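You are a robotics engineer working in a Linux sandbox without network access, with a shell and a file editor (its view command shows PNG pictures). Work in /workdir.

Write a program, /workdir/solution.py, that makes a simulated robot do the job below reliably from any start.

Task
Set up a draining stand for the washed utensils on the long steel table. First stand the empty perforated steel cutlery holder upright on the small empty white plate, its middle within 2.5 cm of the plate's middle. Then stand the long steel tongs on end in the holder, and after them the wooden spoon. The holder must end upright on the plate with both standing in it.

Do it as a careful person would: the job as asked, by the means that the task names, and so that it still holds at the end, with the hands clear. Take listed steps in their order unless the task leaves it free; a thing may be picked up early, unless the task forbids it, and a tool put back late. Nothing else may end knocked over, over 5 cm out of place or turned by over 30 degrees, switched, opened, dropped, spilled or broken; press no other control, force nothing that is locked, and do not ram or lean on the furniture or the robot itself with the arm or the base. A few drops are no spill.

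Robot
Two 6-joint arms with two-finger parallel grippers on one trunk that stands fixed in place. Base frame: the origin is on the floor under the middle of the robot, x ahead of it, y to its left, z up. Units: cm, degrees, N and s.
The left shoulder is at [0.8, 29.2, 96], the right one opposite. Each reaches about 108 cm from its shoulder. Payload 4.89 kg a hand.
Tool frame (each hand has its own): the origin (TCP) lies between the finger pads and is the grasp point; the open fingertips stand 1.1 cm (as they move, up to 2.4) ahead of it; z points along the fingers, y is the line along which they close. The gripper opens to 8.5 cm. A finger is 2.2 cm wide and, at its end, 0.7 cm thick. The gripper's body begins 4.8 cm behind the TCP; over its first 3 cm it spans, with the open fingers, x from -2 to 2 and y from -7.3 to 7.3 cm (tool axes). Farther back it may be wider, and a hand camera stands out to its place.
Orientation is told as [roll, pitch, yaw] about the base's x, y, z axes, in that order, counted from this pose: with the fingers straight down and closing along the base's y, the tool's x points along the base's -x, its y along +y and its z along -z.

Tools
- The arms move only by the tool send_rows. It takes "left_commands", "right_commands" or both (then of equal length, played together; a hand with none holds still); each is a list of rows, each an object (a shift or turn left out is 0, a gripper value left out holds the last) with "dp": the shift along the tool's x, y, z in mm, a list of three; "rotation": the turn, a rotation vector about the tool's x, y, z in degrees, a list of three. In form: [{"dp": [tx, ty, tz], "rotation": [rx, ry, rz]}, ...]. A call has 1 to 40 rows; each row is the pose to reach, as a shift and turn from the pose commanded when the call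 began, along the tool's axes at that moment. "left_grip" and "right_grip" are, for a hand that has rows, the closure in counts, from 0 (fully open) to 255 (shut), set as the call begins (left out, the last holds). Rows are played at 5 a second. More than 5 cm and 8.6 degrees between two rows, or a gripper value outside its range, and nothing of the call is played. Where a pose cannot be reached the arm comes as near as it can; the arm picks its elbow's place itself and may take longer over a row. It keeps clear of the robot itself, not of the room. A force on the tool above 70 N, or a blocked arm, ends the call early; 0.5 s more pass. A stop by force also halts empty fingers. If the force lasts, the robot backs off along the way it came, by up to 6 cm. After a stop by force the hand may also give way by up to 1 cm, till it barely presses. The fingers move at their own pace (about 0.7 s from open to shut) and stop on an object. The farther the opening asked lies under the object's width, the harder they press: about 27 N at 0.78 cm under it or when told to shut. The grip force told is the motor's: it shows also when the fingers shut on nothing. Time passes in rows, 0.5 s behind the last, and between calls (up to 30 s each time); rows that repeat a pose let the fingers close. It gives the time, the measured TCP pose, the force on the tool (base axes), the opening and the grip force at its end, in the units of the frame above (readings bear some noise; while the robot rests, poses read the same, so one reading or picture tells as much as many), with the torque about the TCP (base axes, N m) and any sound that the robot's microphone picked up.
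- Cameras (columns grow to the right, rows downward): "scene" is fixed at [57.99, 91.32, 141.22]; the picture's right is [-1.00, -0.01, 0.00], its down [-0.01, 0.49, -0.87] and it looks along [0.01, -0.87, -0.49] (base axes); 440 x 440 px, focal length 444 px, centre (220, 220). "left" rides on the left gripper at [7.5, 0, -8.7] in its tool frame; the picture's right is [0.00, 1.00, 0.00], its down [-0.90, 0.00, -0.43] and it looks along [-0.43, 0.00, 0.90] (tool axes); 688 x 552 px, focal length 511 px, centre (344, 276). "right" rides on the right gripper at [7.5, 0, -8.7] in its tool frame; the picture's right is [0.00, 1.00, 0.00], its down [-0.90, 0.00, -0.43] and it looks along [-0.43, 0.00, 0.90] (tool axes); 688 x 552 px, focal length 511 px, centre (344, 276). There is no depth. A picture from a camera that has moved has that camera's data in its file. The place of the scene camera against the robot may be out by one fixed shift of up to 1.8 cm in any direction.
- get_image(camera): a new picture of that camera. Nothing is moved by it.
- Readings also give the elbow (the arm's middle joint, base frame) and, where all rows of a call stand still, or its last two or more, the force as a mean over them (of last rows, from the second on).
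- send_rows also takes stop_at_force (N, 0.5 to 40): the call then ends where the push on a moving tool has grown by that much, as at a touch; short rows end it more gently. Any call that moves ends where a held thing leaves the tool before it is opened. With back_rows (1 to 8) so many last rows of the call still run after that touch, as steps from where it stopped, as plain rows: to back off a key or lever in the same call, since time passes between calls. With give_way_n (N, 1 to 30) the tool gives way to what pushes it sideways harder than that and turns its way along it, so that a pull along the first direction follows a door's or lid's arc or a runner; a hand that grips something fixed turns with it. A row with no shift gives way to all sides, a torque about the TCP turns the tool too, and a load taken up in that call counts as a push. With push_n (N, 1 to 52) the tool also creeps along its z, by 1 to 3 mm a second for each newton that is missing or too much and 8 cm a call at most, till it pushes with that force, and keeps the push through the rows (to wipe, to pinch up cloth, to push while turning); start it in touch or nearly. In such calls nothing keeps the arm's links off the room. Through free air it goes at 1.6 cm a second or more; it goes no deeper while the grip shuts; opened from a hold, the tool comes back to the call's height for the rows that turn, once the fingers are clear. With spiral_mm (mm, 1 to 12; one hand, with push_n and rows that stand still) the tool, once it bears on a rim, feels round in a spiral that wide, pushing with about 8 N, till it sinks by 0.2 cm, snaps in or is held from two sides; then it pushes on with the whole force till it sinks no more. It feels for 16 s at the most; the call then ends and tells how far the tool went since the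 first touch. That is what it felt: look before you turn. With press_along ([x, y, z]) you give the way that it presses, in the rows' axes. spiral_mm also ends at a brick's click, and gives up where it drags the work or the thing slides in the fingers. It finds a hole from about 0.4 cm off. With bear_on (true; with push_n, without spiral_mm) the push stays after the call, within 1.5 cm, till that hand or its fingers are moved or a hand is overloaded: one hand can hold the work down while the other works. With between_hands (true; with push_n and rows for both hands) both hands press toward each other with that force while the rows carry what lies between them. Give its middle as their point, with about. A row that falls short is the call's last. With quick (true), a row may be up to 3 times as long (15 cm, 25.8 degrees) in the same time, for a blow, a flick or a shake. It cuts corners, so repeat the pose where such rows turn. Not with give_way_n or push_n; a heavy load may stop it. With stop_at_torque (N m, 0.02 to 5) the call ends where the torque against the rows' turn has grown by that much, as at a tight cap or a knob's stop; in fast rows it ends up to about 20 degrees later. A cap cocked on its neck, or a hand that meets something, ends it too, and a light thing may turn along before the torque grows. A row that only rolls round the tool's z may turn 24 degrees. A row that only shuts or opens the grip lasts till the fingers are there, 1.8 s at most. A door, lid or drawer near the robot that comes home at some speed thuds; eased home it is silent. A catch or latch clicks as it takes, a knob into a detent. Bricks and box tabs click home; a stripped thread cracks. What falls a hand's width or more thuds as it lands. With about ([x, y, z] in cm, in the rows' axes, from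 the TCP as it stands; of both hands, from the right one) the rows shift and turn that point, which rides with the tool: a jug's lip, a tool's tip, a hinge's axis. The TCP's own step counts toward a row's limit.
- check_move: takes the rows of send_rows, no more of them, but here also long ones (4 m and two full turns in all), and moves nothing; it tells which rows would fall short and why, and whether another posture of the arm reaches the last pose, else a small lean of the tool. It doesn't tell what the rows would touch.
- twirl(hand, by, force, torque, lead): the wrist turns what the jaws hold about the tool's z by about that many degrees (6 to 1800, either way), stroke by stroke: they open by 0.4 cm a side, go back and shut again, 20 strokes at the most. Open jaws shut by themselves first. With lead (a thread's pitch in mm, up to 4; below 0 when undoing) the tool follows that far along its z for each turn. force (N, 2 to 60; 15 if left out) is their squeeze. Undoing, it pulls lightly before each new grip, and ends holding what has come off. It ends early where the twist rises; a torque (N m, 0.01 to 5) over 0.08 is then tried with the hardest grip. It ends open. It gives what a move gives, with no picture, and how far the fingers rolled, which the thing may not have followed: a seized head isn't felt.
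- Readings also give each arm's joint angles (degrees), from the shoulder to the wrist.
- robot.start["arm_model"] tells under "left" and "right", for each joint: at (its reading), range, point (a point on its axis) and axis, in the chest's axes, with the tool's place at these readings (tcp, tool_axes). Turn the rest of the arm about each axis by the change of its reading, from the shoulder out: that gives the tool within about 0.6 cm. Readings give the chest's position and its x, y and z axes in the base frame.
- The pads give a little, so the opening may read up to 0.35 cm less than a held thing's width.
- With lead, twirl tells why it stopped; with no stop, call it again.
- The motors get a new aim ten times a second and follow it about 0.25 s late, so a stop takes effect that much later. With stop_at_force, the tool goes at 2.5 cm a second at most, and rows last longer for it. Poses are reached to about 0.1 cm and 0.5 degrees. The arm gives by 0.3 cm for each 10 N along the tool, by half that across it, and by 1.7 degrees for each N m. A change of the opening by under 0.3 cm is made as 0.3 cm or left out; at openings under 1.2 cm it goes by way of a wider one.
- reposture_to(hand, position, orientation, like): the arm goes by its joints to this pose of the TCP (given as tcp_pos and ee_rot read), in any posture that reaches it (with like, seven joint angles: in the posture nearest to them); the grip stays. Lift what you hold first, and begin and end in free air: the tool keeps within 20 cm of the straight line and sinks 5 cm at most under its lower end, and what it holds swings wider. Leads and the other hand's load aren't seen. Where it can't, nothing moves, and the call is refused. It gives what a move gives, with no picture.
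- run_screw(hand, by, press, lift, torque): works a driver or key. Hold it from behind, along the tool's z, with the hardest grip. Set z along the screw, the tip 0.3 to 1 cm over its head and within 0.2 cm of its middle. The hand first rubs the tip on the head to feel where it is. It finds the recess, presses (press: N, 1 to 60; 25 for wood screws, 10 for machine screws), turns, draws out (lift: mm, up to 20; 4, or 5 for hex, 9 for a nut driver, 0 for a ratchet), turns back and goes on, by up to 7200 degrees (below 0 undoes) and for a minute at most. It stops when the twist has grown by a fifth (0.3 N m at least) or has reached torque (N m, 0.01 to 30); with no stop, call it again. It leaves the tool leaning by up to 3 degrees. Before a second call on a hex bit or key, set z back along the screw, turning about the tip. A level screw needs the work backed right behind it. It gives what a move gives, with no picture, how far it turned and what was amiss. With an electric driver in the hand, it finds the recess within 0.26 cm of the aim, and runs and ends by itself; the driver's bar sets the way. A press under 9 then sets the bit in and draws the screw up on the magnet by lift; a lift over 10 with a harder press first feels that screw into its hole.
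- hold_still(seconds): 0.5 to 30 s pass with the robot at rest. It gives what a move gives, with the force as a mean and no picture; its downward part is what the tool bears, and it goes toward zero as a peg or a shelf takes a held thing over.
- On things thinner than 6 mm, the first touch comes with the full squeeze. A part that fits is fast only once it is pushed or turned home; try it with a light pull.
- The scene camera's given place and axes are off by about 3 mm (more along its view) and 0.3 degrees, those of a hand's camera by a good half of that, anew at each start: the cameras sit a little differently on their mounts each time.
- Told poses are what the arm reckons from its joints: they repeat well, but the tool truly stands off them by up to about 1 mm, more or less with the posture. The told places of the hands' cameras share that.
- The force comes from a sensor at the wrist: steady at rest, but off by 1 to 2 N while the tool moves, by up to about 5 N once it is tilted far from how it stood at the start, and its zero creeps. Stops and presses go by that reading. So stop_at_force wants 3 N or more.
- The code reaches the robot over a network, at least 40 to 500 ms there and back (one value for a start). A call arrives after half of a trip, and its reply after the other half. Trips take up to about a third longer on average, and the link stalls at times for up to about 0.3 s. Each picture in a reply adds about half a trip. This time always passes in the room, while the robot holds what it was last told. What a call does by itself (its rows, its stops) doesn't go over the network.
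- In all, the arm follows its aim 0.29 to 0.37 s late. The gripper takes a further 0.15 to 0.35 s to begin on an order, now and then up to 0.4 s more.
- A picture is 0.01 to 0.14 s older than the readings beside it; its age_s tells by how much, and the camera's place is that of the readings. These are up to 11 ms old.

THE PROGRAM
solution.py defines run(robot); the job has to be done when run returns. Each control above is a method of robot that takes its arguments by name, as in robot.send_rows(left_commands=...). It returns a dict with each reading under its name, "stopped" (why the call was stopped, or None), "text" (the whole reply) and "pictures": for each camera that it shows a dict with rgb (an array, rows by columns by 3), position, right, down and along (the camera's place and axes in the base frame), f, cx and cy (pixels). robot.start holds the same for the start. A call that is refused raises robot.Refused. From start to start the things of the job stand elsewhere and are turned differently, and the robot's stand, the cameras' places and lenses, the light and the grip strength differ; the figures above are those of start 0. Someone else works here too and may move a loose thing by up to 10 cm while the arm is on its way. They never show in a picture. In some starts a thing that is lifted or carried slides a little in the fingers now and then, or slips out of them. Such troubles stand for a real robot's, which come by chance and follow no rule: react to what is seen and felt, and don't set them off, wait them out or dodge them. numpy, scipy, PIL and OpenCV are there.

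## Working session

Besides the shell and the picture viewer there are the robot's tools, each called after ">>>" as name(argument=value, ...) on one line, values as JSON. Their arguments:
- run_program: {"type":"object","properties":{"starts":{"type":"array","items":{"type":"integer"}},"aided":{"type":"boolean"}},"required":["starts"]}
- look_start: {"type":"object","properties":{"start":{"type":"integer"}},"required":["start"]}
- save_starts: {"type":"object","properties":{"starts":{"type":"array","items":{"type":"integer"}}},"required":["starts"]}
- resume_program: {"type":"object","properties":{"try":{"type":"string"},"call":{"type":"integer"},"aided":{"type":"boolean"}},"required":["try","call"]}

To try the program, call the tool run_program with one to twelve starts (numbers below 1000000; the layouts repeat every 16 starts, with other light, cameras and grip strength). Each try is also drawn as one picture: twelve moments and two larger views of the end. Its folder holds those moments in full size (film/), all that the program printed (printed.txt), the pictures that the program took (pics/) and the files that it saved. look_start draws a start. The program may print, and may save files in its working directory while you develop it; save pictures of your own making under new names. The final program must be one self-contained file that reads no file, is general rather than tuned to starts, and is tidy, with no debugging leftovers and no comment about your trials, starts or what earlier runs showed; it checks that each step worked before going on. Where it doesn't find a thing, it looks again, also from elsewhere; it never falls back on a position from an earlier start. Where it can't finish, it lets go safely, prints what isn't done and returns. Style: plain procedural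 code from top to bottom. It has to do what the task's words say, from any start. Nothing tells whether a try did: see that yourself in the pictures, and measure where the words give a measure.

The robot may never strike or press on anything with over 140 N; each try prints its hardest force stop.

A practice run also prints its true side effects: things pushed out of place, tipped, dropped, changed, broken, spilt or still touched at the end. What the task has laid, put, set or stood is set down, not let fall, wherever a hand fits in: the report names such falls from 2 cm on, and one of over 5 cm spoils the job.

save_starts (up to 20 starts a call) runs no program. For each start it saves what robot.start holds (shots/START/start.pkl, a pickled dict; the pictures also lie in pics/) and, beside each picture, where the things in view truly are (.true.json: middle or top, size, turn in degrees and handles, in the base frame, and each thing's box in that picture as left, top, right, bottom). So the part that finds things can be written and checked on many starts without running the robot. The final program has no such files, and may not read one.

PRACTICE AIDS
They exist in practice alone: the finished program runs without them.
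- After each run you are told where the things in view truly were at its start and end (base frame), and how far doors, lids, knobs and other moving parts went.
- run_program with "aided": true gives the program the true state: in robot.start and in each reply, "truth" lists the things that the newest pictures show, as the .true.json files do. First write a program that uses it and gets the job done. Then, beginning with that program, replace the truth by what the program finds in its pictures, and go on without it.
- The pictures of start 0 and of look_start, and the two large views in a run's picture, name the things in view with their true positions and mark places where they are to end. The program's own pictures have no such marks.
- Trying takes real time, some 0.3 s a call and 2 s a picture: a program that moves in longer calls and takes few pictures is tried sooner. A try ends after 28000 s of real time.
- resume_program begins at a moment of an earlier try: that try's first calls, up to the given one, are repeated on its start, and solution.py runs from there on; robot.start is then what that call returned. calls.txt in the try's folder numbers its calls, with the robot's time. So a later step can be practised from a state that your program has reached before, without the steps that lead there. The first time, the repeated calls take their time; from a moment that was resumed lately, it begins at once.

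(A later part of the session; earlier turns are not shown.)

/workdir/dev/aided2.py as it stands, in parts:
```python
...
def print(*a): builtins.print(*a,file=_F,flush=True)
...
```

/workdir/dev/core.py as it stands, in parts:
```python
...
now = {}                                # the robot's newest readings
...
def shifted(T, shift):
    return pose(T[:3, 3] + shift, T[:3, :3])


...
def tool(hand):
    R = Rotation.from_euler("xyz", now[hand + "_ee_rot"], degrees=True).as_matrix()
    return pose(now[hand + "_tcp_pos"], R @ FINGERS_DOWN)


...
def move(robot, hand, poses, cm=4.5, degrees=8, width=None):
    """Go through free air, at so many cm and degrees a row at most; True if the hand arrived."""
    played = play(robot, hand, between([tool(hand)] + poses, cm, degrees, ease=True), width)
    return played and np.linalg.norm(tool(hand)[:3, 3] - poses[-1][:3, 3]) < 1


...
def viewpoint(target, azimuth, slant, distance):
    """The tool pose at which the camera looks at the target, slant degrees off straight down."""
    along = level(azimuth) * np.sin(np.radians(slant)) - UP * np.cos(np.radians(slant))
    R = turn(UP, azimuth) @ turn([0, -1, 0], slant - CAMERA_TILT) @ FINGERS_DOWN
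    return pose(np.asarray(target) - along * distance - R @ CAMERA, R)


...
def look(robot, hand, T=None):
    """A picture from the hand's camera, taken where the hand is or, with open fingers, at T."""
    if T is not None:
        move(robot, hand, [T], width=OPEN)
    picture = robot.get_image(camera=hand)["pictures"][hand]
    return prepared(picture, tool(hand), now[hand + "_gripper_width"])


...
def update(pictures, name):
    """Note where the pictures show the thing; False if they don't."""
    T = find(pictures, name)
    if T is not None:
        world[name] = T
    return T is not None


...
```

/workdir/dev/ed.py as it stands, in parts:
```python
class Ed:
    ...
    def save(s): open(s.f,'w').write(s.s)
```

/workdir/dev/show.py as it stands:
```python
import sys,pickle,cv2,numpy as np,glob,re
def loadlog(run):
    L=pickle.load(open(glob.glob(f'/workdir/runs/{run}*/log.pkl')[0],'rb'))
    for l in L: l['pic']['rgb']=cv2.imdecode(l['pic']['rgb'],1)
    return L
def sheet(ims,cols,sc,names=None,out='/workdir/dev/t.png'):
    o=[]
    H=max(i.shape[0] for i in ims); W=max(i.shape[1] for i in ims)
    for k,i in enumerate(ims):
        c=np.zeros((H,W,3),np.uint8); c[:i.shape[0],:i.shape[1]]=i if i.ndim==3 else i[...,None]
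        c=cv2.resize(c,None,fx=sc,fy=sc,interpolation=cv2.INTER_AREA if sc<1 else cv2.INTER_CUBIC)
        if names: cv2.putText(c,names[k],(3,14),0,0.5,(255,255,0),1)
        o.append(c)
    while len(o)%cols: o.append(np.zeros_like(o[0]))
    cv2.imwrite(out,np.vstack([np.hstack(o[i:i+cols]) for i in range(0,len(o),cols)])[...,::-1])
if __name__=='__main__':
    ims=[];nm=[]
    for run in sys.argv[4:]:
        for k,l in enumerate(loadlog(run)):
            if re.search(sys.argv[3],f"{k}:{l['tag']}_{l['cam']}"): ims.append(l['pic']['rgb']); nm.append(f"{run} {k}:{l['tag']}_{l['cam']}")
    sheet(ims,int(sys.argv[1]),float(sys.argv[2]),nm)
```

>>> resume_program(try="015_start32", call=92)

```text
start 32: the program ran to its end; ended at 183 s after 5 calls; force stops 0; side effects: none; picture: runs/017_start32/film.png
truly, at the start (base frame, cm): cutlery holder middle [82.0, 16.2, 91.8], turned 72.0 degrees; side plate middle [75.6, -5.1, 85.9], turned 14.0 degrees; long tongs middle [69.4, -42.7, 86.3], turned -77.0 degrees; wooden spoon middle [71.0, 30.8, 85.8], turned -90.0 degrees
truly, at the end (base frame, cm): cutlery holder middle [74.9, -5.3, 92.5], turned 47.0 degrees; side plate middle [75.6, -5.1, 85.9], turned 14.0 degrees; long tongs middle [73.1, -37.2, 86.3], turned -85.0 degrees; wooden spoon middle [71.0, 30.8, 85.8], turned -90.0 degrees; tongs arm middle [77.7, -39.3, 86.0], turned to -0.0 degrees (shut 0.0, open 14.0); griddle turner middle [77.2, -44.5, 99.4], turned -74.0 degrees; serving spoon middle [83.4, -40.7, 100.0], turned 119.0 degrees; tall steel pot middle [89.1, -39.9, 95.0], turned -90.0 degrees; serving spoon middle [85.0, -37.2, 99.3], turned 136.0 degrees; serving spoon middle [85.8, -43.4, 99.7], turned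 92.0 degrees; serving spoon middle [88.7, -34.9, 100.4], turned 99.0 degrees; serving spoon middle [89.9, -37.5, 98.3], turned 75.0 degrees; stemmed glass middle [91.5, -25.5, 91.8], turned -90.0 degrees; table fork middle [83.9, -58.8, 94.9], turned -105.0 degrees; table spoon middle [77.5, -63.0, 93.7], turned -82.0 degrees; serving spoon middle [92.2, -44.4, 99.6], turned -10.0 degrees
truly, parts that move: tongs arm turns from 0 (shut) to 14 (open) degrees: -0 at the start, -0 to -0 on the way, -0 at the end
```

>>> resume_program(try="015_start32", call=95)

```text
start 32: the program ran to its end; ended at 191 s after 5 calls; force stops 0; side effects: none; picture: runs/018_start32/film.png
truly, at the start (base frame, cm): cutlery holder middle [82.0, 16.2, 91.8], turned 72.0 degrees; side plate middle [75.6, -5.1, 85.9], turned 14.0 degrees; long tongs middle [69.4, -42.7, 86.3], turned -77.0 degrees; wooden spoon middle [71.0, 30.8, 85.8], turned -90.0 degrees
truly, at the end (base frame, cm): cutlery holder middle [74.9, -5.3, 92.5], turned 47.0 degrees; side plate middle [75.6, -5.1, 85.9], turned 14.0 degrees; long tongs middle [73.1, -37.2, 86.3], turned -85.0 degrees; wooden spoon middle [71.0, 30.8, 85.8], turned -90.0 degrees; tongs arm middle [77.7, -39.3, 86.0], turned to -0.0 degrees (shut 0.0, open 14.0); griddle turner middle [77.2, -44.5, 99.4], turned -74.0 degrees; tall steel pot middle [89.1, -39.9, 95.0], turned -90.0 degrees; serving spoon middle [83.4, -40.7, 100.0], turned 119.0 degrees; serving spoon middle [85.0, -37.2, 99.3], turned 136.0 degrees; serving spoon middle [85.8, -43.4, 99.7], turned 92.0 degrees; serving spoon middle [89.9, -37.5, 98.3], turned 75.0 degrees; stemmed glass middle [91.5, -25.5, 91.8], turned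 -90.0 degrees; serving spoon middle [88.7, -34.9, 100.4], turned 99.0 degrees; table fork middle [83.9, -58.8, 94.9], turned -105.0 degrees; serving spoon middle [92.2, -44.4, 99.6], turned -10.0 degrees; table spoon middle [77.5, -63.0, 93.7], turned -82.0 degrees
truly, parts that move: tongs arm turns from 0 (shut) to 14 (open) degrees: -0 at the start, -0 to -0 on the way, -0 at the end
```

>>> resume_program(try="015_start32", call=97)

```text
start 32: the program ran to its end; ended at 194 s after 5 calls; force stops 0; side effects: heap fill was pushed out of place; heap tool was pushed out of place; heap cut was pushed out of place; heap paddle was pushed out of place; picture: runs/019_start32/film.png
truly, at the start (base frame, cm): cutlery holder middle [82.0, 16.2, 91.8], turned 72.0 degrees; side plate middle [75.6, -5.1, 85.9], turned 14.0 degrees; long tongs middle [69.4, -42.7, 86.3], turned -77.0 degrees; wooden spoon middle [71.0, 30.8, 85.8], turned -90.0 degrees
truly, at the end (base frame, cm): cutlery holder middle [74.9, -5.3, 92.5], turned 47.0 degrees; side plate middle [75.6, -5.1, 85.9], turned 14.0 degrees; long tongs middle [68.4, -37.2, 86.3], turned -83.0 degrees; wooden spoon middle [71.0, 30.8, 85.8], turned -90.0 degrees; tongs arm middle [73.1, -39.1, 86.0], turned to -0.0 degrees (shut 0.0, open 14.0); griddle turner middle [77.3, -45.2, 95.7], turned -79.0 degrees; tall steel pot middle [89.1, -39.9, 95.0], turned -90.0 degrees; serving spoon middle [83.4, -40.7, 100.0], turned 119.0 degrees; serving spoon middle [85.0, -37.2, 99.3], turned 136.0 degrees; serving spoon middle [85.8, -43.4, 99.7], turned 92.0 degrees; serving spoon middle [89.9, -37.5, 98.3], turned 75.0 degrees; serving spoon middle [88.7, -34.9, 100.4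], turned 99.0 degrees; table fork middle [84.0, -58.8, 94.9], turned -105.0 degrees; stemmed glass middle [91.5, -25.5, 91.8], turned -90.0 degrees; table spoon middle [77.8, -62.5, 93.5], turned -87.0 degrees; marker pen middle [68.6, -66.8, 85.9], turned -156.0 degrees
truly, parts that move: tongs arm turns from 0 (shut) to 14 (open) degrees: -0 at the start, -0 to -0 on the way, -0 at the end
```

>>> resume_program(try="015_start32", call=100)

```text
start 32: the program ran to its end; ended at 199 s after 5 calls; force stops 0; side effects: heap fill was pushed out of place; heap tool was pushed out of place; heap cut was pushed out of place; heap paddle was pushed out of place; picture: runs/020_start32/film.png
truly, at the start (base frame, cm): cutlery holder middle [82.0, 16.2, 91.8], turned 72.0 degrees; side plate middle [75.6, -5.1, 85.9], turned 14.0 degrees; long tongs middle [69.4, -42.7, 86.3], turned -77.0 degrees; wooden spoon middle [71.0, 30.8, 85.8], turned -90.0 degrees
truly, at the end (base frame, cm): cutlery holder middle [74.9, -5.3, 92.5], turned 47.0 degrees; side plate middle [75.6, -5.1, 85.9], turned 14.0 degrees; long tongs middle [68.5, -37.2, 86.3], turned -83.0 degrees; wooden spoon middle [71.0, 30.8, 85.8], turned -90.0 degrees; serving spoon middle [88.7, -34.9, 100.4], turned 99.0 degrees; serving spoon middle [85.0, -37.2, 99.3], turned 136.0 degrees; griddle turner middle [77.3, -45.2, 95.7], turned -79.0 degrees; tongs arm middle [73.1, -39.1, 86.0], turned to -0.0 degrees (shut 0.0, open 14.0); stemmed glass middle [91.5, -25.5, 91.8], turned -90.0 degrees; serving spoon middle [83.4, -40.7, 100.0], turned 119.0 degrees; serving spoon middle [89.9, -37.5, 98.3], turned 75.0 degrees; table spoon middle [102.0, -10.5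, 100.0], turned -110.0 degrees; table fork middle [101.1, -15.2, 100.4], turned -68.0 degrees; brass stand middle [96.2, 0.5, 97.0], turned -82.0 degrees; table fork middle [102.0, -11.6, 98.6], turned -96.0 degrees; serving spoon middle [85.8, -43.4, 99.7], turned 92.0 degrees
truly, parts that move: tongs arm turns from 0 (shut) to 14 (open) degrees: -0 at the start, -0 to -0 on the way, -0 at the end
```

```bash
cd /workdir/dev; cat > diag.py <<'E'

def run(robot):
    now.update(robot.start)
    from PIL import Image
    look(robot,"left",viewpoint([75,-42,93],-85,72,42))
    T=tool("right")
    for k in range(12):
        move(robot,"right",[shifted(T,[-0.42*k,0,0])],cm=0.4)
        r=robot.get_image(camera="left")
        Image.fromarray(r["pictures"]["left"]["rgb"]).save(f"d{k}.png")
        print(k,now["time"],now["right_tcp_pos"],now["right_contact_force"],[(t["name"][:9],t["centre"]) for t in r["truth"] if t["name"] in("griddle turner","long tongs")])
    print([t for t in r["truth"] if t["name"] in("griddle turner",)],sorted({t["name"] for t in r["truth"]}))
E
cat core.py diag.py > ../solution.py
```

```text
(no output)
```

>>> resume_program(try="015_start32", call=95, aided=true)

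```text
start 32: the program ran to its end; ended at 166 s after 26 calls; force stops 0; side effects: heap fill was pushed out of place; heap tool was pushed out of place; heap paddle was pushed out of place; long tongs is still touched; picture: runs/021_start32/film.png
truly, at the start (base frame, cm): cutlery holder middle [82.0, 16.2, 91.8], turned 72.0 degrees; side plate middle [75.6, -5.1, 85.9], turned 14.0 degrees; long tongs middle [69.4, -42.7, 86.3], turned -77.0 degrees; wooden spoon middle [71.0, 30.8, 85.8], turned -90.0 degrees
truly, at the end (base frame, cm): cutlery holder middle [74.9, -5.3, 92.5], turned 47.0 degrees; side plate middle [75.6, -5.1, 85.9], turned 14.0 degrees; long tongs middle [68.8, -37.2, 86.3], turned -94.0 degrees; wooden spoon middle [71.0, 30.8, 85.8], turned -90.0 degrees; tongs arm middle [73.0, -39.9, 86.0], turned to -0.0 degrees (shut 0.0, open 14.0); griddle turner middle [75.8, -44.9, 96.2], turned -71.0 degrees; tall steel pot middle [89.1, -39.9, 95.0], turned -90.0 degrees; serving spoon middle [83.4, -40.7, 100.0], turned 119.0 degrees; serving spoon middle [85.0, -37.2, 99.3], turned 136.0 degrees; serving spoon middle [85.8, -43.4, 99.7], turned 92.0 degrees; serving spoon middle [88.7, -34.9, 100.4], turned 99.0 degrees; stemmed glass middle [91.5, -25.5, 91.8], turned -90.0 degrees; table fork middle [84.0, -58.8, 94.9], turned -105.0 degrees; serving spoon middle [88.5, -45.8, 100.0], turned -62.0 degrees; marker pen middle [68.6, -66.8, 85.9], turned -156.0 degrees; serving spoon middle [92.2, -44.4, 99.6], turned -10.0 degrees
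truly, parts that move: tongs arm turns from 0 (shut) to 14 (open) degrees: -0 at the start, -0 to -0 on the way, -0 at the end
0 150.2 [73.57, -38.7, 87.56] [0.0, 0.3, 0.5] [('long tong', [73.1, -37.2, 86.3]), ('griddle t', [77.2, -44.5, 99.4])]
1 151.6 [73.2, -38.73, 87.57] [1.0, 0.7, 1.4] [('long tong', [73.0, -37.2, 86.3]), ('griddle t', [77.2, -44.5, 99.4])]
2 153.1 [72.69, -38.69, 87.6] [2.1, 0.7, 3.7] [('long tong', [72.5, -37.2, 86.3]), ('griddle t', [77.2, -44.5, 99.4])]
3 154.5 [72.34, -38.7, 87.62] [2.0, 1.2, 3.6] [('long tong', [72.2, -37.2, 86.3]), ('griddle t', [77.2, -44.5, 99.4])]
4 156.0 [71.94, -38.71, 87.63] [2.2, -0.4, 4.7] [('long tong', [71.9, -37.2, 86.3]), ('griddle t', [77.2, -44.5, 99.3])]
5 157.4 [71.4, -38.74, 87.51] [1.8, 0.2, 4.4] [('long tong', [71.2, -37.2, 86.3]), ('griddle t', [76.3, -45.0, 96.2])]
6 158.9 [71.11, -38.68, 87.55] [2.6, -0.2, 4.1] [('long tong', [70.9, -37.2, 86.3]), ('griddle t', [76.2, -45.0, 96.2])]
7 160.4 [70.55, -38.71, 87.57] [2.2, 1.0, 3.9] [('long tong', [70.4, -37.2, 86.3]), ('griddle t', [76.1, -44.9, 96.2])]
8 161.8 [70.25, -38.68, 87.57] [3.0, 0.5, 5.5] [('long tong', [70.1, -37.2, 86.3]), ('griddle t', [76.1, -44.9, 96.2])]
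9 163.4 [69.77, -38.71, 87.58] [2.7, 0.3, 5.3] [('long tong', [69.6, -37.2, 86.3]), ('griddle t', [76.0, -44.9, 96.2])]
10 164.8 [69.38, -38.71, 87.62] [2.8, 0.4, 5.7] [('long tong', [69.2, -37.2, 86.3]), ('griddle t', [75.9, -44.9, 96.2])]
11 166.2 [69.04, -38.68, 87.57] [3.5, 0.2, 6.9] [('long tong', [68.8, -37.2, 86.3]), ('griddle t', [75.8, -44.9, 96.2])]
[{'name': 'griddle turner', 'centre': [75.8, -44.9, 96.2], 'size': [42.0, 6.0, 2.5], 'yaw': -71.0, 'tilt': 24, 'foot_top_z': [86.4, 106.0]}] ['cutlery holder', 'griddle turner', 'long tongs', 'marker pen', 'serving spoon', 'side plate', 'stemmed glass', 'table fork', 'tall steel pot', 'tongs arm', 'wooden spoon']
```

```bash
cd /workdir/dev; python3 - <<'E'
from show import *
ims=[(255*(cv2.imread(f'/workdir/runs/021_start32/d{k}.png')[100:500,150:560,::-1]/255)**0.7).astype(np.uint8) for k in(0,3,4,5)]
sheet(ims,2,1.6,['0','3','4','5'])
a=[cv2.GaussianBlur(cv2.imread(f'/workdir/runs/021_start32/d{k}.png',0).astype(float),(0,0),1) for k in range(5)]
sheet([np.clip(128+4*(a[k]-a[0]),0,255).astype(np.uint8)[100:500,150:560] for k in (1,2,3,4)],2,1.5,out='t2.png')
E
```

```text
(no output)
```

View /workdir/dev/t.png

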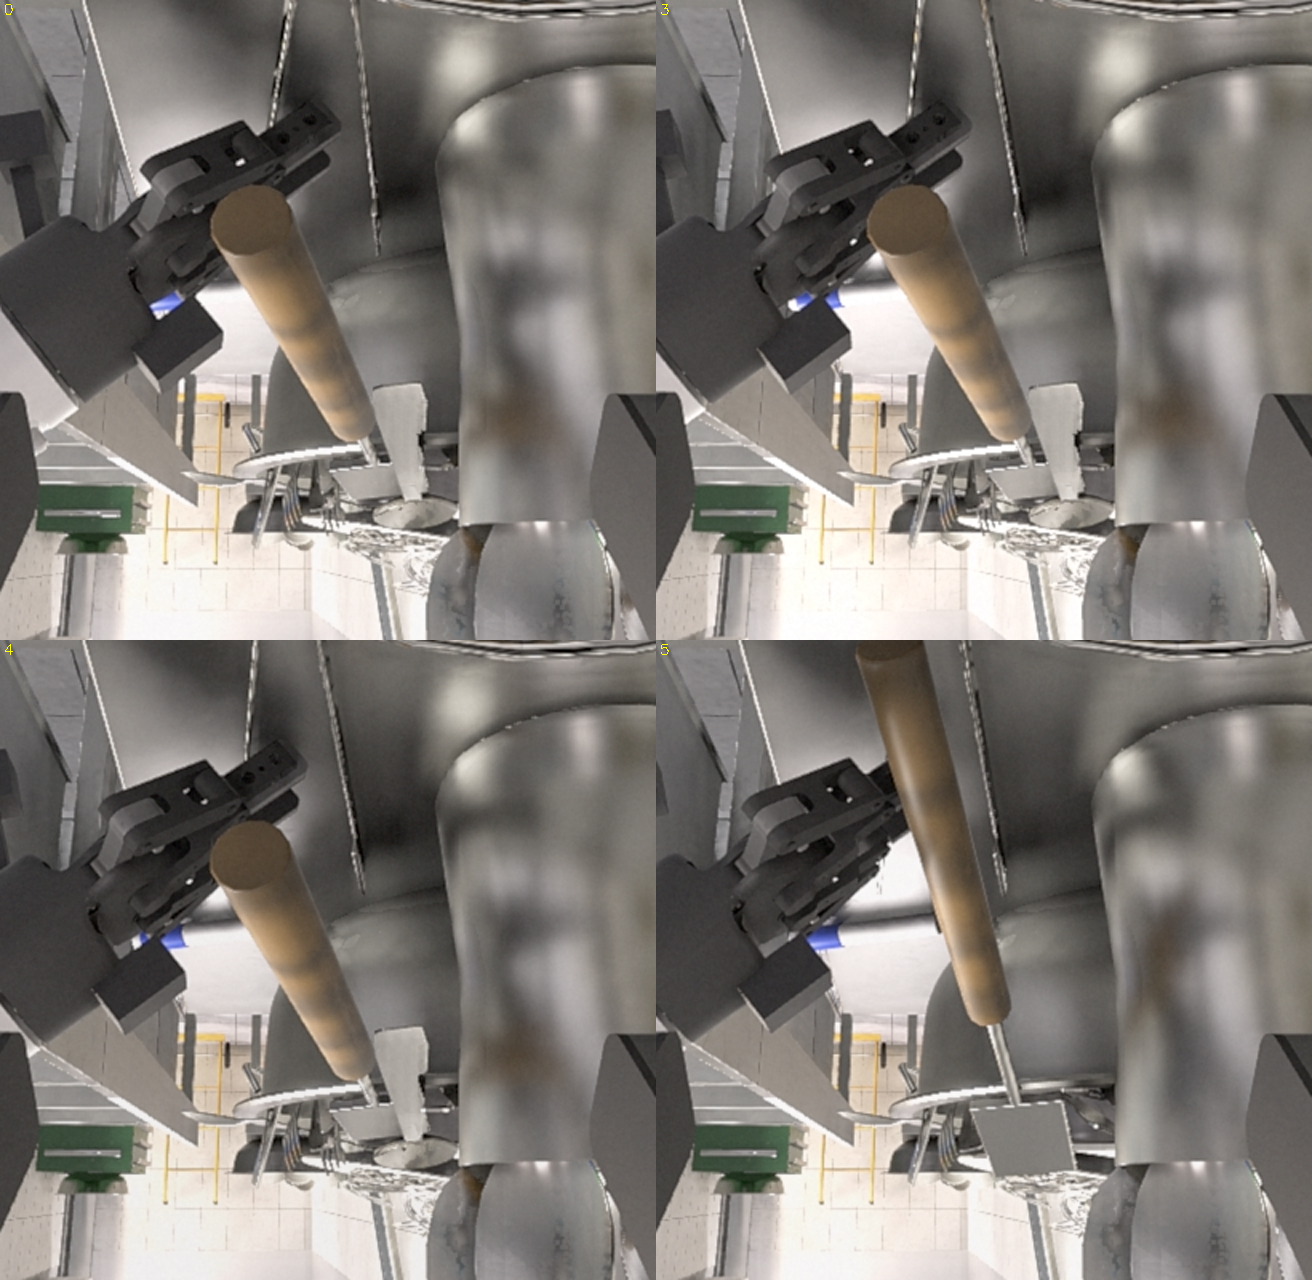

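View /workdir/dev/t2.png

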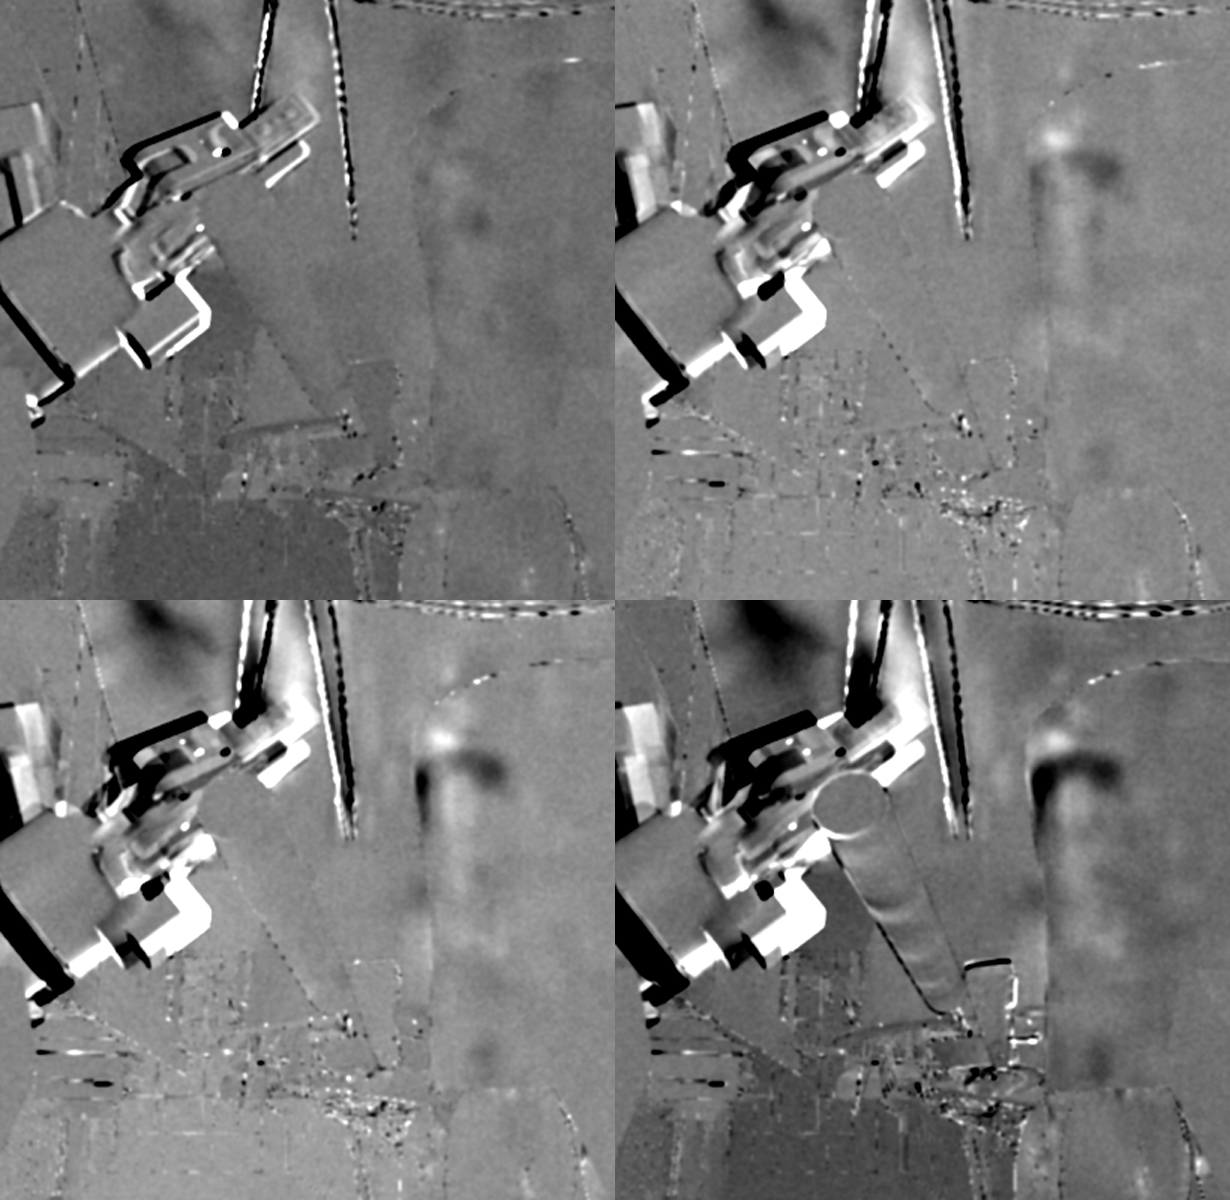

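```bash
cd /workdir/dev; cat > diag.py <<'E'

def run(robot):
    now.update(robot.start)
    look(robot,"left",viewpoint([75,-42,93],-85,72,42))
    T=tool("right")
    def rep(k):
        r=robot.get_image(camera="left")
        print(k,now["time"],now["right_tcp_pos"],now["right_contact_force"],[t["centre"] for t in r["truth"] if t["name"] in("griddle turner","long tongs")])
    for dz in (0.4,0.6,0.75):
        move(robot,"right",[shifted(T,[0.3,0,-dz])],cm=0.2); rep("press")
    move(robot,"right",[shifted(T,[0.3,0,0.2]),shifted(T,[0,0,2.2])],cm=0.4); rep("up")
    for k in (1.5,3,4.5):
        move(robot,"right",[shifted(T,[-k,0,2.2])],cm=0.4); rep("air")
    move(robot,"right",[shifted(T,[0,0,2.2]),shifted(T,[0,0,0.9])],cm=0.4); rep("in")
    for k in range(1,10):
        move(robot,"right",[shifted(T,[-0.6*k,0,0.9+0.02*k])],cm=0.4); rep("drag")
E
cat core.py diag.py > ../solution.py
```

```text
(no output)
```

>>> resume_program(try="015_start32", call=95, aided=true)

```text
start 32: the program ran to its end; ended at 180 s after 36 calls; force stops 0; side effects: heap fill was pushed out of place; heap tool was pushed out of place; heap paddle was pushed out of place; long tongs is still touched; picture: runs/022_start32/film.png
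truly, at the start (base frame, cm): cutlery holder middle [82.0, 16.2, 91.8], turned 72.0 degrees; side plate middle [75.6, -5.1, 85.9], turned 14.0 degrees; long tongs middle [69.4, -42.7, 86.3], turned -77.0 degrees; wooden spoon middle [71.0, 30.8, 85.8], turned -90.0 degrees
truly, at the end (base frame, cm): cutlery holder middle [74.9, -5.3, 92.5], turned 47.0 degrees; side plate middle [75.6, -5.1, 85.9], turned 14.0 degrees; long tongs middle [69.3, -37.0, 86.3], turned -91.0 degrees; wooden spoon middle [71.0, 30.8, 85.8], turned -90.0 degrees; tongs arm middle [73.7, -39.5, 86.0], turned to -0.0 degrees (shut 0.0, open 14.0); griddle turner middle [76.7, -45.2, 96.2], turned -73.0 degrees; tall steel pot middle [89.1, -39.9, 95.0], turned -90.0 degrees; serving spoon middle [83.4, -40.7, 100.0], turned 119.0 degrees; serving spoon middle [85.0, -37.2, 99.3], turned 136.0 degrees; serving spoon middle [85.8, -43.4, 99.7], turned 92.0 degrees; serving spoon middle [88.7, -34.9, 100.4], turned 99.0 degrees; stemmed glass middle [91.5, -25.5, 91.8], turned -90.0 degrees; table fork middle [84.0, -58.8, 94.9], turned -105.0 degrees; serving spoon middle [88.5, -45.7, 100.0], turned -63.0 degrees; table spoon middle [77.8, -62.5, 93.5], turned -88.0 degrees; marker pen middle [68.6, -66.8, 85.9], turned -156.0 degrees
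truly, parts that move: tongs arm turns from 0 (shut) to 14 (open) degrees: -0 at the start, -0 to -0 on the way, -0 at the end
press 150.6 [73.8, -38.69, 87.35] [-2.7, 0.2, 4.8] [[73.1, -37.2, 86.3], [77.2, -44.5, 99.4]]
press 152.0 [73.79, -38.7, 87.34] [-3.3, 1.1, 13.2] [[73.1, -37.2, 86.3], [77.2, -44.5, 99.4]]
press 153.5 [73.82, -38.67, 87.33] [-5.7, 1.4, 22.9] [[73.1, -37.2, 86.3], [77.2, -44.5, 99.4]]
up 156.3 [73.79, -38.75, 88.64] [0.6, 0.5, 0.1] [[73.1, -37.2, 86.3], [77.2, -44.5, 99.4]]
air 158.7 [72.06, -38.73, 89.82] [0.8, 0.3, 0.9] [[73.1, -37.2, 86.3], [77.2, -44.5, 99.4]]
air 160.7 [70.56, -38.7, 89.77] [0.4, 0.3, 0.5] [[73.1, -37.2, 86.3], [77.2, -44.5, 99.4]]
air 162.6 [69.08, -38.68, 89.78] [0.8, 0.3, 0.3] [[73.1, -37.2, 86.3], [77.2, -44.5, 99.4]]
in 167.8 [73.58, -38.79, 88.47] [0.3, 0.4, 1.3] [[73.1, -37.2, 86.3], [77.2, -44.5, 99.4]]
drag 169.2 [72.94, -38.69, 88.44] [0.7, 0.4, 0.6] [[73.1, -37.2, 86.3], [77.2, -44.5, 99.4]]
drag 170.6 [72.37, -38.67, 88.5] [1.1, 0.1, 1.1] [[73.1, -37.2, 86.3], [77.2, -44.5, 99.4]]
drag 171.9 [71.82, -38.77, 88.59] [0.8, 0.8, 1.4] [[72.8, -37.2, 86.3], [77.2, -44.5, 99.4]]
drag 173.3 [71.18, -38.68, 88.57] [1.9, 0.6, 3.2] [[72.2, -37.2, 86.3], [77.2, -44.5, 99.4]]
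drag 174.7 [70.61, -38.7, 88.59] [1.9, 0.4, 3.1] [[71.6, -37.2, 86.3], [77.2, -44.5, 99.3]]
drag 176.1 [69.94, -38.7, 88.52] [1.2, 0.2, 1.0] [[70.9, -37.1, 86.3], [77.0, -45.1, 96.2]]
drag 177.4 [69.35, -38.74, 88.62] [1.4, 0.7, 2.3] [[70.4, -37.1, 86.3], [76.9, -45.1, 96.2]]
drag 178.8 [68.78, -38.68, 88.68] [1.6, 0.9, 2.0] [[69.9, -37.0, 86.3], [76.9, -45.1, 96.2]]
drag 180.2 [68.13, -38.71, 88.76] [1.9, 0.8, 5.2] [[69.3, -37.0, 86.3], [76.7, -45.2, 96.2]]
```

```bash
cd /workdir/dev; cat > diag.py <<'E'

def run(robot):
    now.update(robot.start)
    look(robot,"left",viewpoint([75,-42,93],-85,72,42))
    T=tool("right")
    def rep(k):
        r=robot.get_image(camera="left")
        print(k,now["time"],now["right_tcp_pos"],now["right_contact_force"],[(t["centre"],t["yaw"]) for t in r["truth"] if t["name"] in("griddle turner","long tongs")])
    move(robot,"right",[shifted(T,[0.3,0,0.2]),shifted(T,[0,0,2.2]),shifted(T,[-7,0,2.2]),shifted(T,[-7,0,0.3])],cm=0.8); rep("front")
    for k in range(1,10):
        move(robot,"right",[shifted(T,[-5.5+0.55*k,0,0.3])],cm=0.4); rep("push")
E
cat core.py diag.py > ../solution.py; python3 - <<'E'
from show import *
L=loadlog('011')
for k in range(30,66):
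    print(k,L[k]['tag'],L[k]['cam'],[(t['name'][:6],t['centre'],t['yaw']) for t in L[k]['truth'] if t['name'] in('griddle turner','long tongs','marker pen')])
E
awk '$2>190 && $2<265' ../runs/011_start32/calls.txt | tr '\n' ';'
```

```text
30 locate right [('long t', [69.4, -42.7, 86.3], -77.0), ('griddl', [77.3, -44.5, 99.4], -75.0)]
31 locate right [('long t', [69.4, -42.7, 86.3], -77.0), ('griddl', [77.3, -44.5, 99.4], -75.0)]
32 reach_down right [('long t', [69.4, -42.7, 86.3], -77.0), ('griddl', [77.3, -44.5, 99.4], -75.0), ('marker', [68.6, -66.8, 85.9], -156.0)]
33 reach_down right [('long t', [69.4, -42.7, 86.3], -77.0), ('griddl', [77.3, -44.5, 99.4], -75.0), ('marker', [68.6, -66.8, 85.9], -156.0)]
34 reach_down right [('long t', [69.4, -42.7, 86.3], -77.0), ('griddl', [77.3, -44.5, 99.4], -75.0), ('marker', [68.6, -66.8, 85.9], -156.0)]
35 inspect left [('long t', [66.7, -40.8, 86.3], -85.0), ('griddl', [77.2, -44.5, 99.4], -74.0)]
36 inspect right [('long t', [66.7, -40.8, 86.3], -85.0), ('griddl', [77.2, -44.5, 99.4], -74.0)]
37 inspect left [('long t', [66.7, -40.8, 86.3], -85.0), ('griddl', [77.2, -44.5, 99.4], -74.0)]
38 inspect right [('long t', [66.7, -40.8, 86.3], -85.0), ('griddl', [77.2, -44.5, 99.4], -74.0)]
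39 inspect left [('long t', [66.7, -40.8, 86.3], -85.0), ('griddl', [77.2, -44.5, 99.4], -74.0)]
40 inspect right [('long t', [66.7, -40.8, 86.3], -85.0), ('griddl', [77.2, -44.5, 99.4], -74.0)]
41 locate right [('long t', [66.7, -40.8, 86.3], -85.0), ('griddl', [77.2, -44.5, 99.4], -74.0)]
42 locate right [('long t', [66.7, -40.8, 86.3], -85.0), ('griddl', [77.2, -44.5, 99.4], -74.0)]
43 reach_down right [('long t', [66.7, -40.8, 86.3], -85.0), ('griddl', [77.2, -44.5, 99.4], -74.0)]
44 reach_down right [('long t', [66.7, -40.8, 86.3], -85.0), ('griddl', [77.2, -44.5, 99.4], -74.0), ('marker', [68.6, -66.8, 85.9], -156.0)]
45 reach_down right [('long t', [66.7, -40.8, 86.3], -85.0), ('griddl', [77.2, -44.5, 99.4], -74.0), ('marker', [68.6, -66.8, 85.9], -156.0)]
46 inspect left [('long t', [66.4, -40.7, 86.3], -85.0), ('griddl', [76.4, -45.6, 95.8], -74.0)]
47 inspect right [('long t', [66.4, -40.7, 86.3], -85.0), ('griddl', [76.4, -45.6, 95.8], -74.0)]
48 inspect left [('long t', [66.4, -40.7, 86.3], -85.0), ('griddl', [76.4, -45.6, 95.8], -74.0)]
49 inspect right [('long t', [66.4, -40.7, 86.3], -85.0)]
50 inspect left [('long t', [66.4, -40.7, 86.3], -85.0)]
51 inspect right [('long t', [66.4, -40.7, 86.3], -85.0), ('griddl', [76.4, -45.6, 95.8], -74.0)]
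52 locate right [('long t', [66.4, -40.7, 86.3], -85.0), ('griddl', [76.4, -45.6, 95.8], -74.0)]
53 locate right [('long t', [66.4, -40.7, 86.3], -85.0), ('griddl', [76.4, -45.6, 95.8], -74.0)]
54 reach_down right [('long t', [66.4, -40.7, 86.3], -85.0), ('griddl', [76.4, -45.6, 95.8], -74.0), ('marker', [68.6, -66.8, 85.9], -156.0)]
55 reach_down right [('long t', [66.4, -40.7, 86.3], -85.0), ('griddl', [76.4, -45.6, 95.8], -74.0), ('marker', [68.6, -66.8, 85.9], -156.0)]
56 reach_down right [('long t', [66.4, -40.7, 86.3], -85.0), ('griddl', [76.4, -45.6, 95.8], -74.0), ('marker', [68.6, -66.8, 85.9], -156.0)]
57 inspect left [('long t', [67.2, -40.7, 86.3], -85.0), ('griddl', [76.4, -45.6, 95.8], -74.0)]
58 inspect right [('long t', [67.2, -40.7, 86.3], -85.0), ('griddl', [76.4, -45.6, 95.8], -74.0)]
59 inspect left [('long t', [67.2, -40.7, 86.3], -85.0), ('griddl', [76.4, -45.6, 95.8], -74.0)]
60 inspect right [('long t', [67.2, -40.7, 86.3], -85.0)]
61 inspect left [('long t', [67.2, -40.7, 86.3], -85.0)]
62 inspect right [('long t', [67.2, -40.7, 86.3], -85.0), ('griddl', [76.4, -45.6, 95.8], -74.0)]
63 locate right [('long t', [67.2, -40.7, 86.3], -85.0), ('griddl', [76.4, -45.6, 95.8], -74.0)]
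64 locate right [('long t', [67.2, -40.7, 86.3], -85.0), ('griddl', [76.4, -45.6, 95.8], -74.0)]
65 reach_down right [('long t', [67.2, -40.7, 86.3], -85.0), ('griddl', [76.4, -45.6, 95.8], -74.0), ('marker', [68.6, -66.8, 85.9], -156.0)]
104 191.0 s send_rows;105 191.0 s get_image;106 192.8 s send_rows;107 192.8 s get_image;108 194.1 s check_move;109 198.4 s send_rows;110 200.7 s send_rows;111 200.7 s get_image;112 202.5 s send_rows;113 202.6 s get_image;114 205.6 s send_rows;115 209.7 s send_rows;116 210.6 s send_rows;117 210.6 s get_image;118 213.0 s send_rows;119 214.9 s send_rows;120 217.6 s send_rows;121 221.4 s send_rows;122 222.3 s send_rows;123 231.0 s send_rows;124 236.1 s send_rows;125 241.7 s send_rows;126 244.0 s send_rows;127 245.7 s send_rows;128 248.4 s send_rows;129 249.7 s send_rows;130 249.7 s get_image;131 256.2 s send_rows;132 256.3 s get_image;133 259.9 s send_rows;134 259.9 s get_image;135 261.8 s send_rows;136 261.9 s get_image;
```

>>> resume_program(try="015_start32", call=95, aided=true)

```text
start 32: the program ran to its end; ended at 167 s after 22 calls; force stops 0; side effects: heap fill was pushed out of place; heap tool was pushed out of place; heap paddle was pushed out of place; long tongs is still touched; heap paddle is still touched; picture: runs/023_start32/film.png
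truly, at the start (base frame, cm): cutlery holder middle [82.0, 16.2, 91.8], turned 72.0 degrees; side plate middle [75.6, -5.1, 85.9], turned 14.0 degrees; long tongs middle [69.4, -42.7, 86.3], turned -77.0 degrees; wooden spoon middle [71.0, 30.8, 85.8], turned -90.0 degrees
truly, at the end (base frame, cm): cutlery holder middle [74.9, -5.3, 92.5], turned 47.0 degrees; side plate middle [75.6, -5.1, 85.9], turned 14.0 degrees; long tongs middle [75.6, -37.2, 86.3], turned -85.0 degrees; wooden spoon middle [71.0, 30.8, 85.8], turned -90.0 degrees; tongs arm middle [80.2, -39.3, 86.0], turned to -0.0 degrees (shut 0.0, open 14.0); griddle turner middle [76.4, -45.0, 95.6], turned -75.0 degrees; tall steel pot middle [89.1, -39.9, 95.0], turned -90.0 degrees; serving spoon middle [83.4, -40.7, 100.0], turned 119.0 degrees; serving spoon middle [85.0, -37.2, 99.3], turned 136.0 degrees; serving spoon middle [85.8, -43.4, 99.7], turned 92.0 degrees; serving spoon middle [88.7, -34.9, 100.4], turned 99.0 degrees; stemmed glass middle [91.5, -25.5, 91.8], turned -90.0 degrees; serving spoon middle [88.5, -45.8, 100.0], turned -62.0 degrees; table fork middle [84.0, -58.8, 94.9], turned -105.0 degrees; serving spoon middle [92.2, -44.4, 99.6], turned -10.0 degrees; serving spoon middle [94.8, -37.8, 100.0], turned -26.0 degrees
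truly, parts that move: tongs arm turns from 0 (shut) to 14 (open) degrees: -0 at the start, -0 to -0 on the way, -0 at the end
front 154.4 [66.59, -38.68, 87.89] [0.7, 0.1, 1.0] [([73.1, -37.2, 86.3], -85.0), ([77.2, -44.5, 99.4], -74.0)]
push 156.8 [68.57, -38.7, 87.85] [-0.2, 0.3, 0.8] [([73.1, -37.2, 86.3], -85.0), ([77.2, -44.5, 99.4], -74.0)]
push 158.1 [69.16, -38.74, 87.87] [-0.1, 0.0, 0.6] [([73.1, -37.2, 86.3], -85.0), ([77.2, -44.5, 99.4], -74.0)]
push 159.5 [69.76, -38.69, 87.89] [0.0, 0.1, 0.7] [([73.1, -37.2, 86.3], -85.0), ([77.2, -44.5, 99.4], -74.0)]
push 160.7 [70.3, -38.7, 87.81] [0.0, 0.3, 0.5] [([73.1, -37.2, 86.3], -85.0), ([77.2, -44.5, 99.4], -74.0)]
push 161.9 [70.77, -38.77, 87.94] [-0.5, 0.2, 2.0] [([73.4, -37.2, 86.3], -85.0), ([77.2, -44.5, 99.4], -74.0)]
push 163.2 [71.31, -38.71, 87.86] [-1.0, 0.1, 2.5] [([73.9, -37.2, 86.3], -86.0), ([77.2, -44.5, 99.4], -74.0)]
push 164.6 [71.94, -38.69, 87.84] [0.0, 0.8, 2.0] [([74.6, -37.2, 86.3], -86.0), ([77.2, -44.5, 99.3], -74.0)]
push 165.8 [72.45, -38.68, 87.86] [-0.4, 0.2, 1.3] [([75.1, -37.2, 86.3], -85.0), ([76.3, -45.2, 95.9], -73.0)]
push 167.2 [73.03, -38.78, 87.92] [-1.6, 0.1, 3.4] [([75.6, -37.2, 86.3], -85.0), ([76.4, -45.0, 95.6], -75.0)]
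```

```bash
cd /workdir; ls; ls dev; ls runs | tail -30; cat dev/build.sh; wc -l dev/core.py
```

```text
__pycache__
dev
pics
runs
shots
solution.py
start0
aided.py
aided2.py
build.sh
core.py
core_v1.py
core_v2.py
diag.py
ed.py
harness.py
kin.py
m1.py
m2.py
mont.py
ob.py
ov_l.png
ov_r.png
ov_s.png
overview.py
show.py
t.png
t1.png
t1.py
t10.py
t2.png
t2.py
t3.py
t4.py
t5.py
t6.py
t7.py
t8.py
t9.py
tv.py
u.py
vis.py
006_start2
006_start3
006_start6
007_start1
008_start2
009_start16
009_start19
009_start20
009_start23
009_start25
009_start28
010_start17
010_start18
010_start21
010_start22
011_start32
012_start32
013_start32
014_start32
015_start32
015_start33
015_start34
016_start32
017_start32
018_start32
019_start32
020_start32
021_start32
022_start32
023_start32
cd /workdir/dev; cat core.py harness.py > ../solution.py
904 dev/core.py
```

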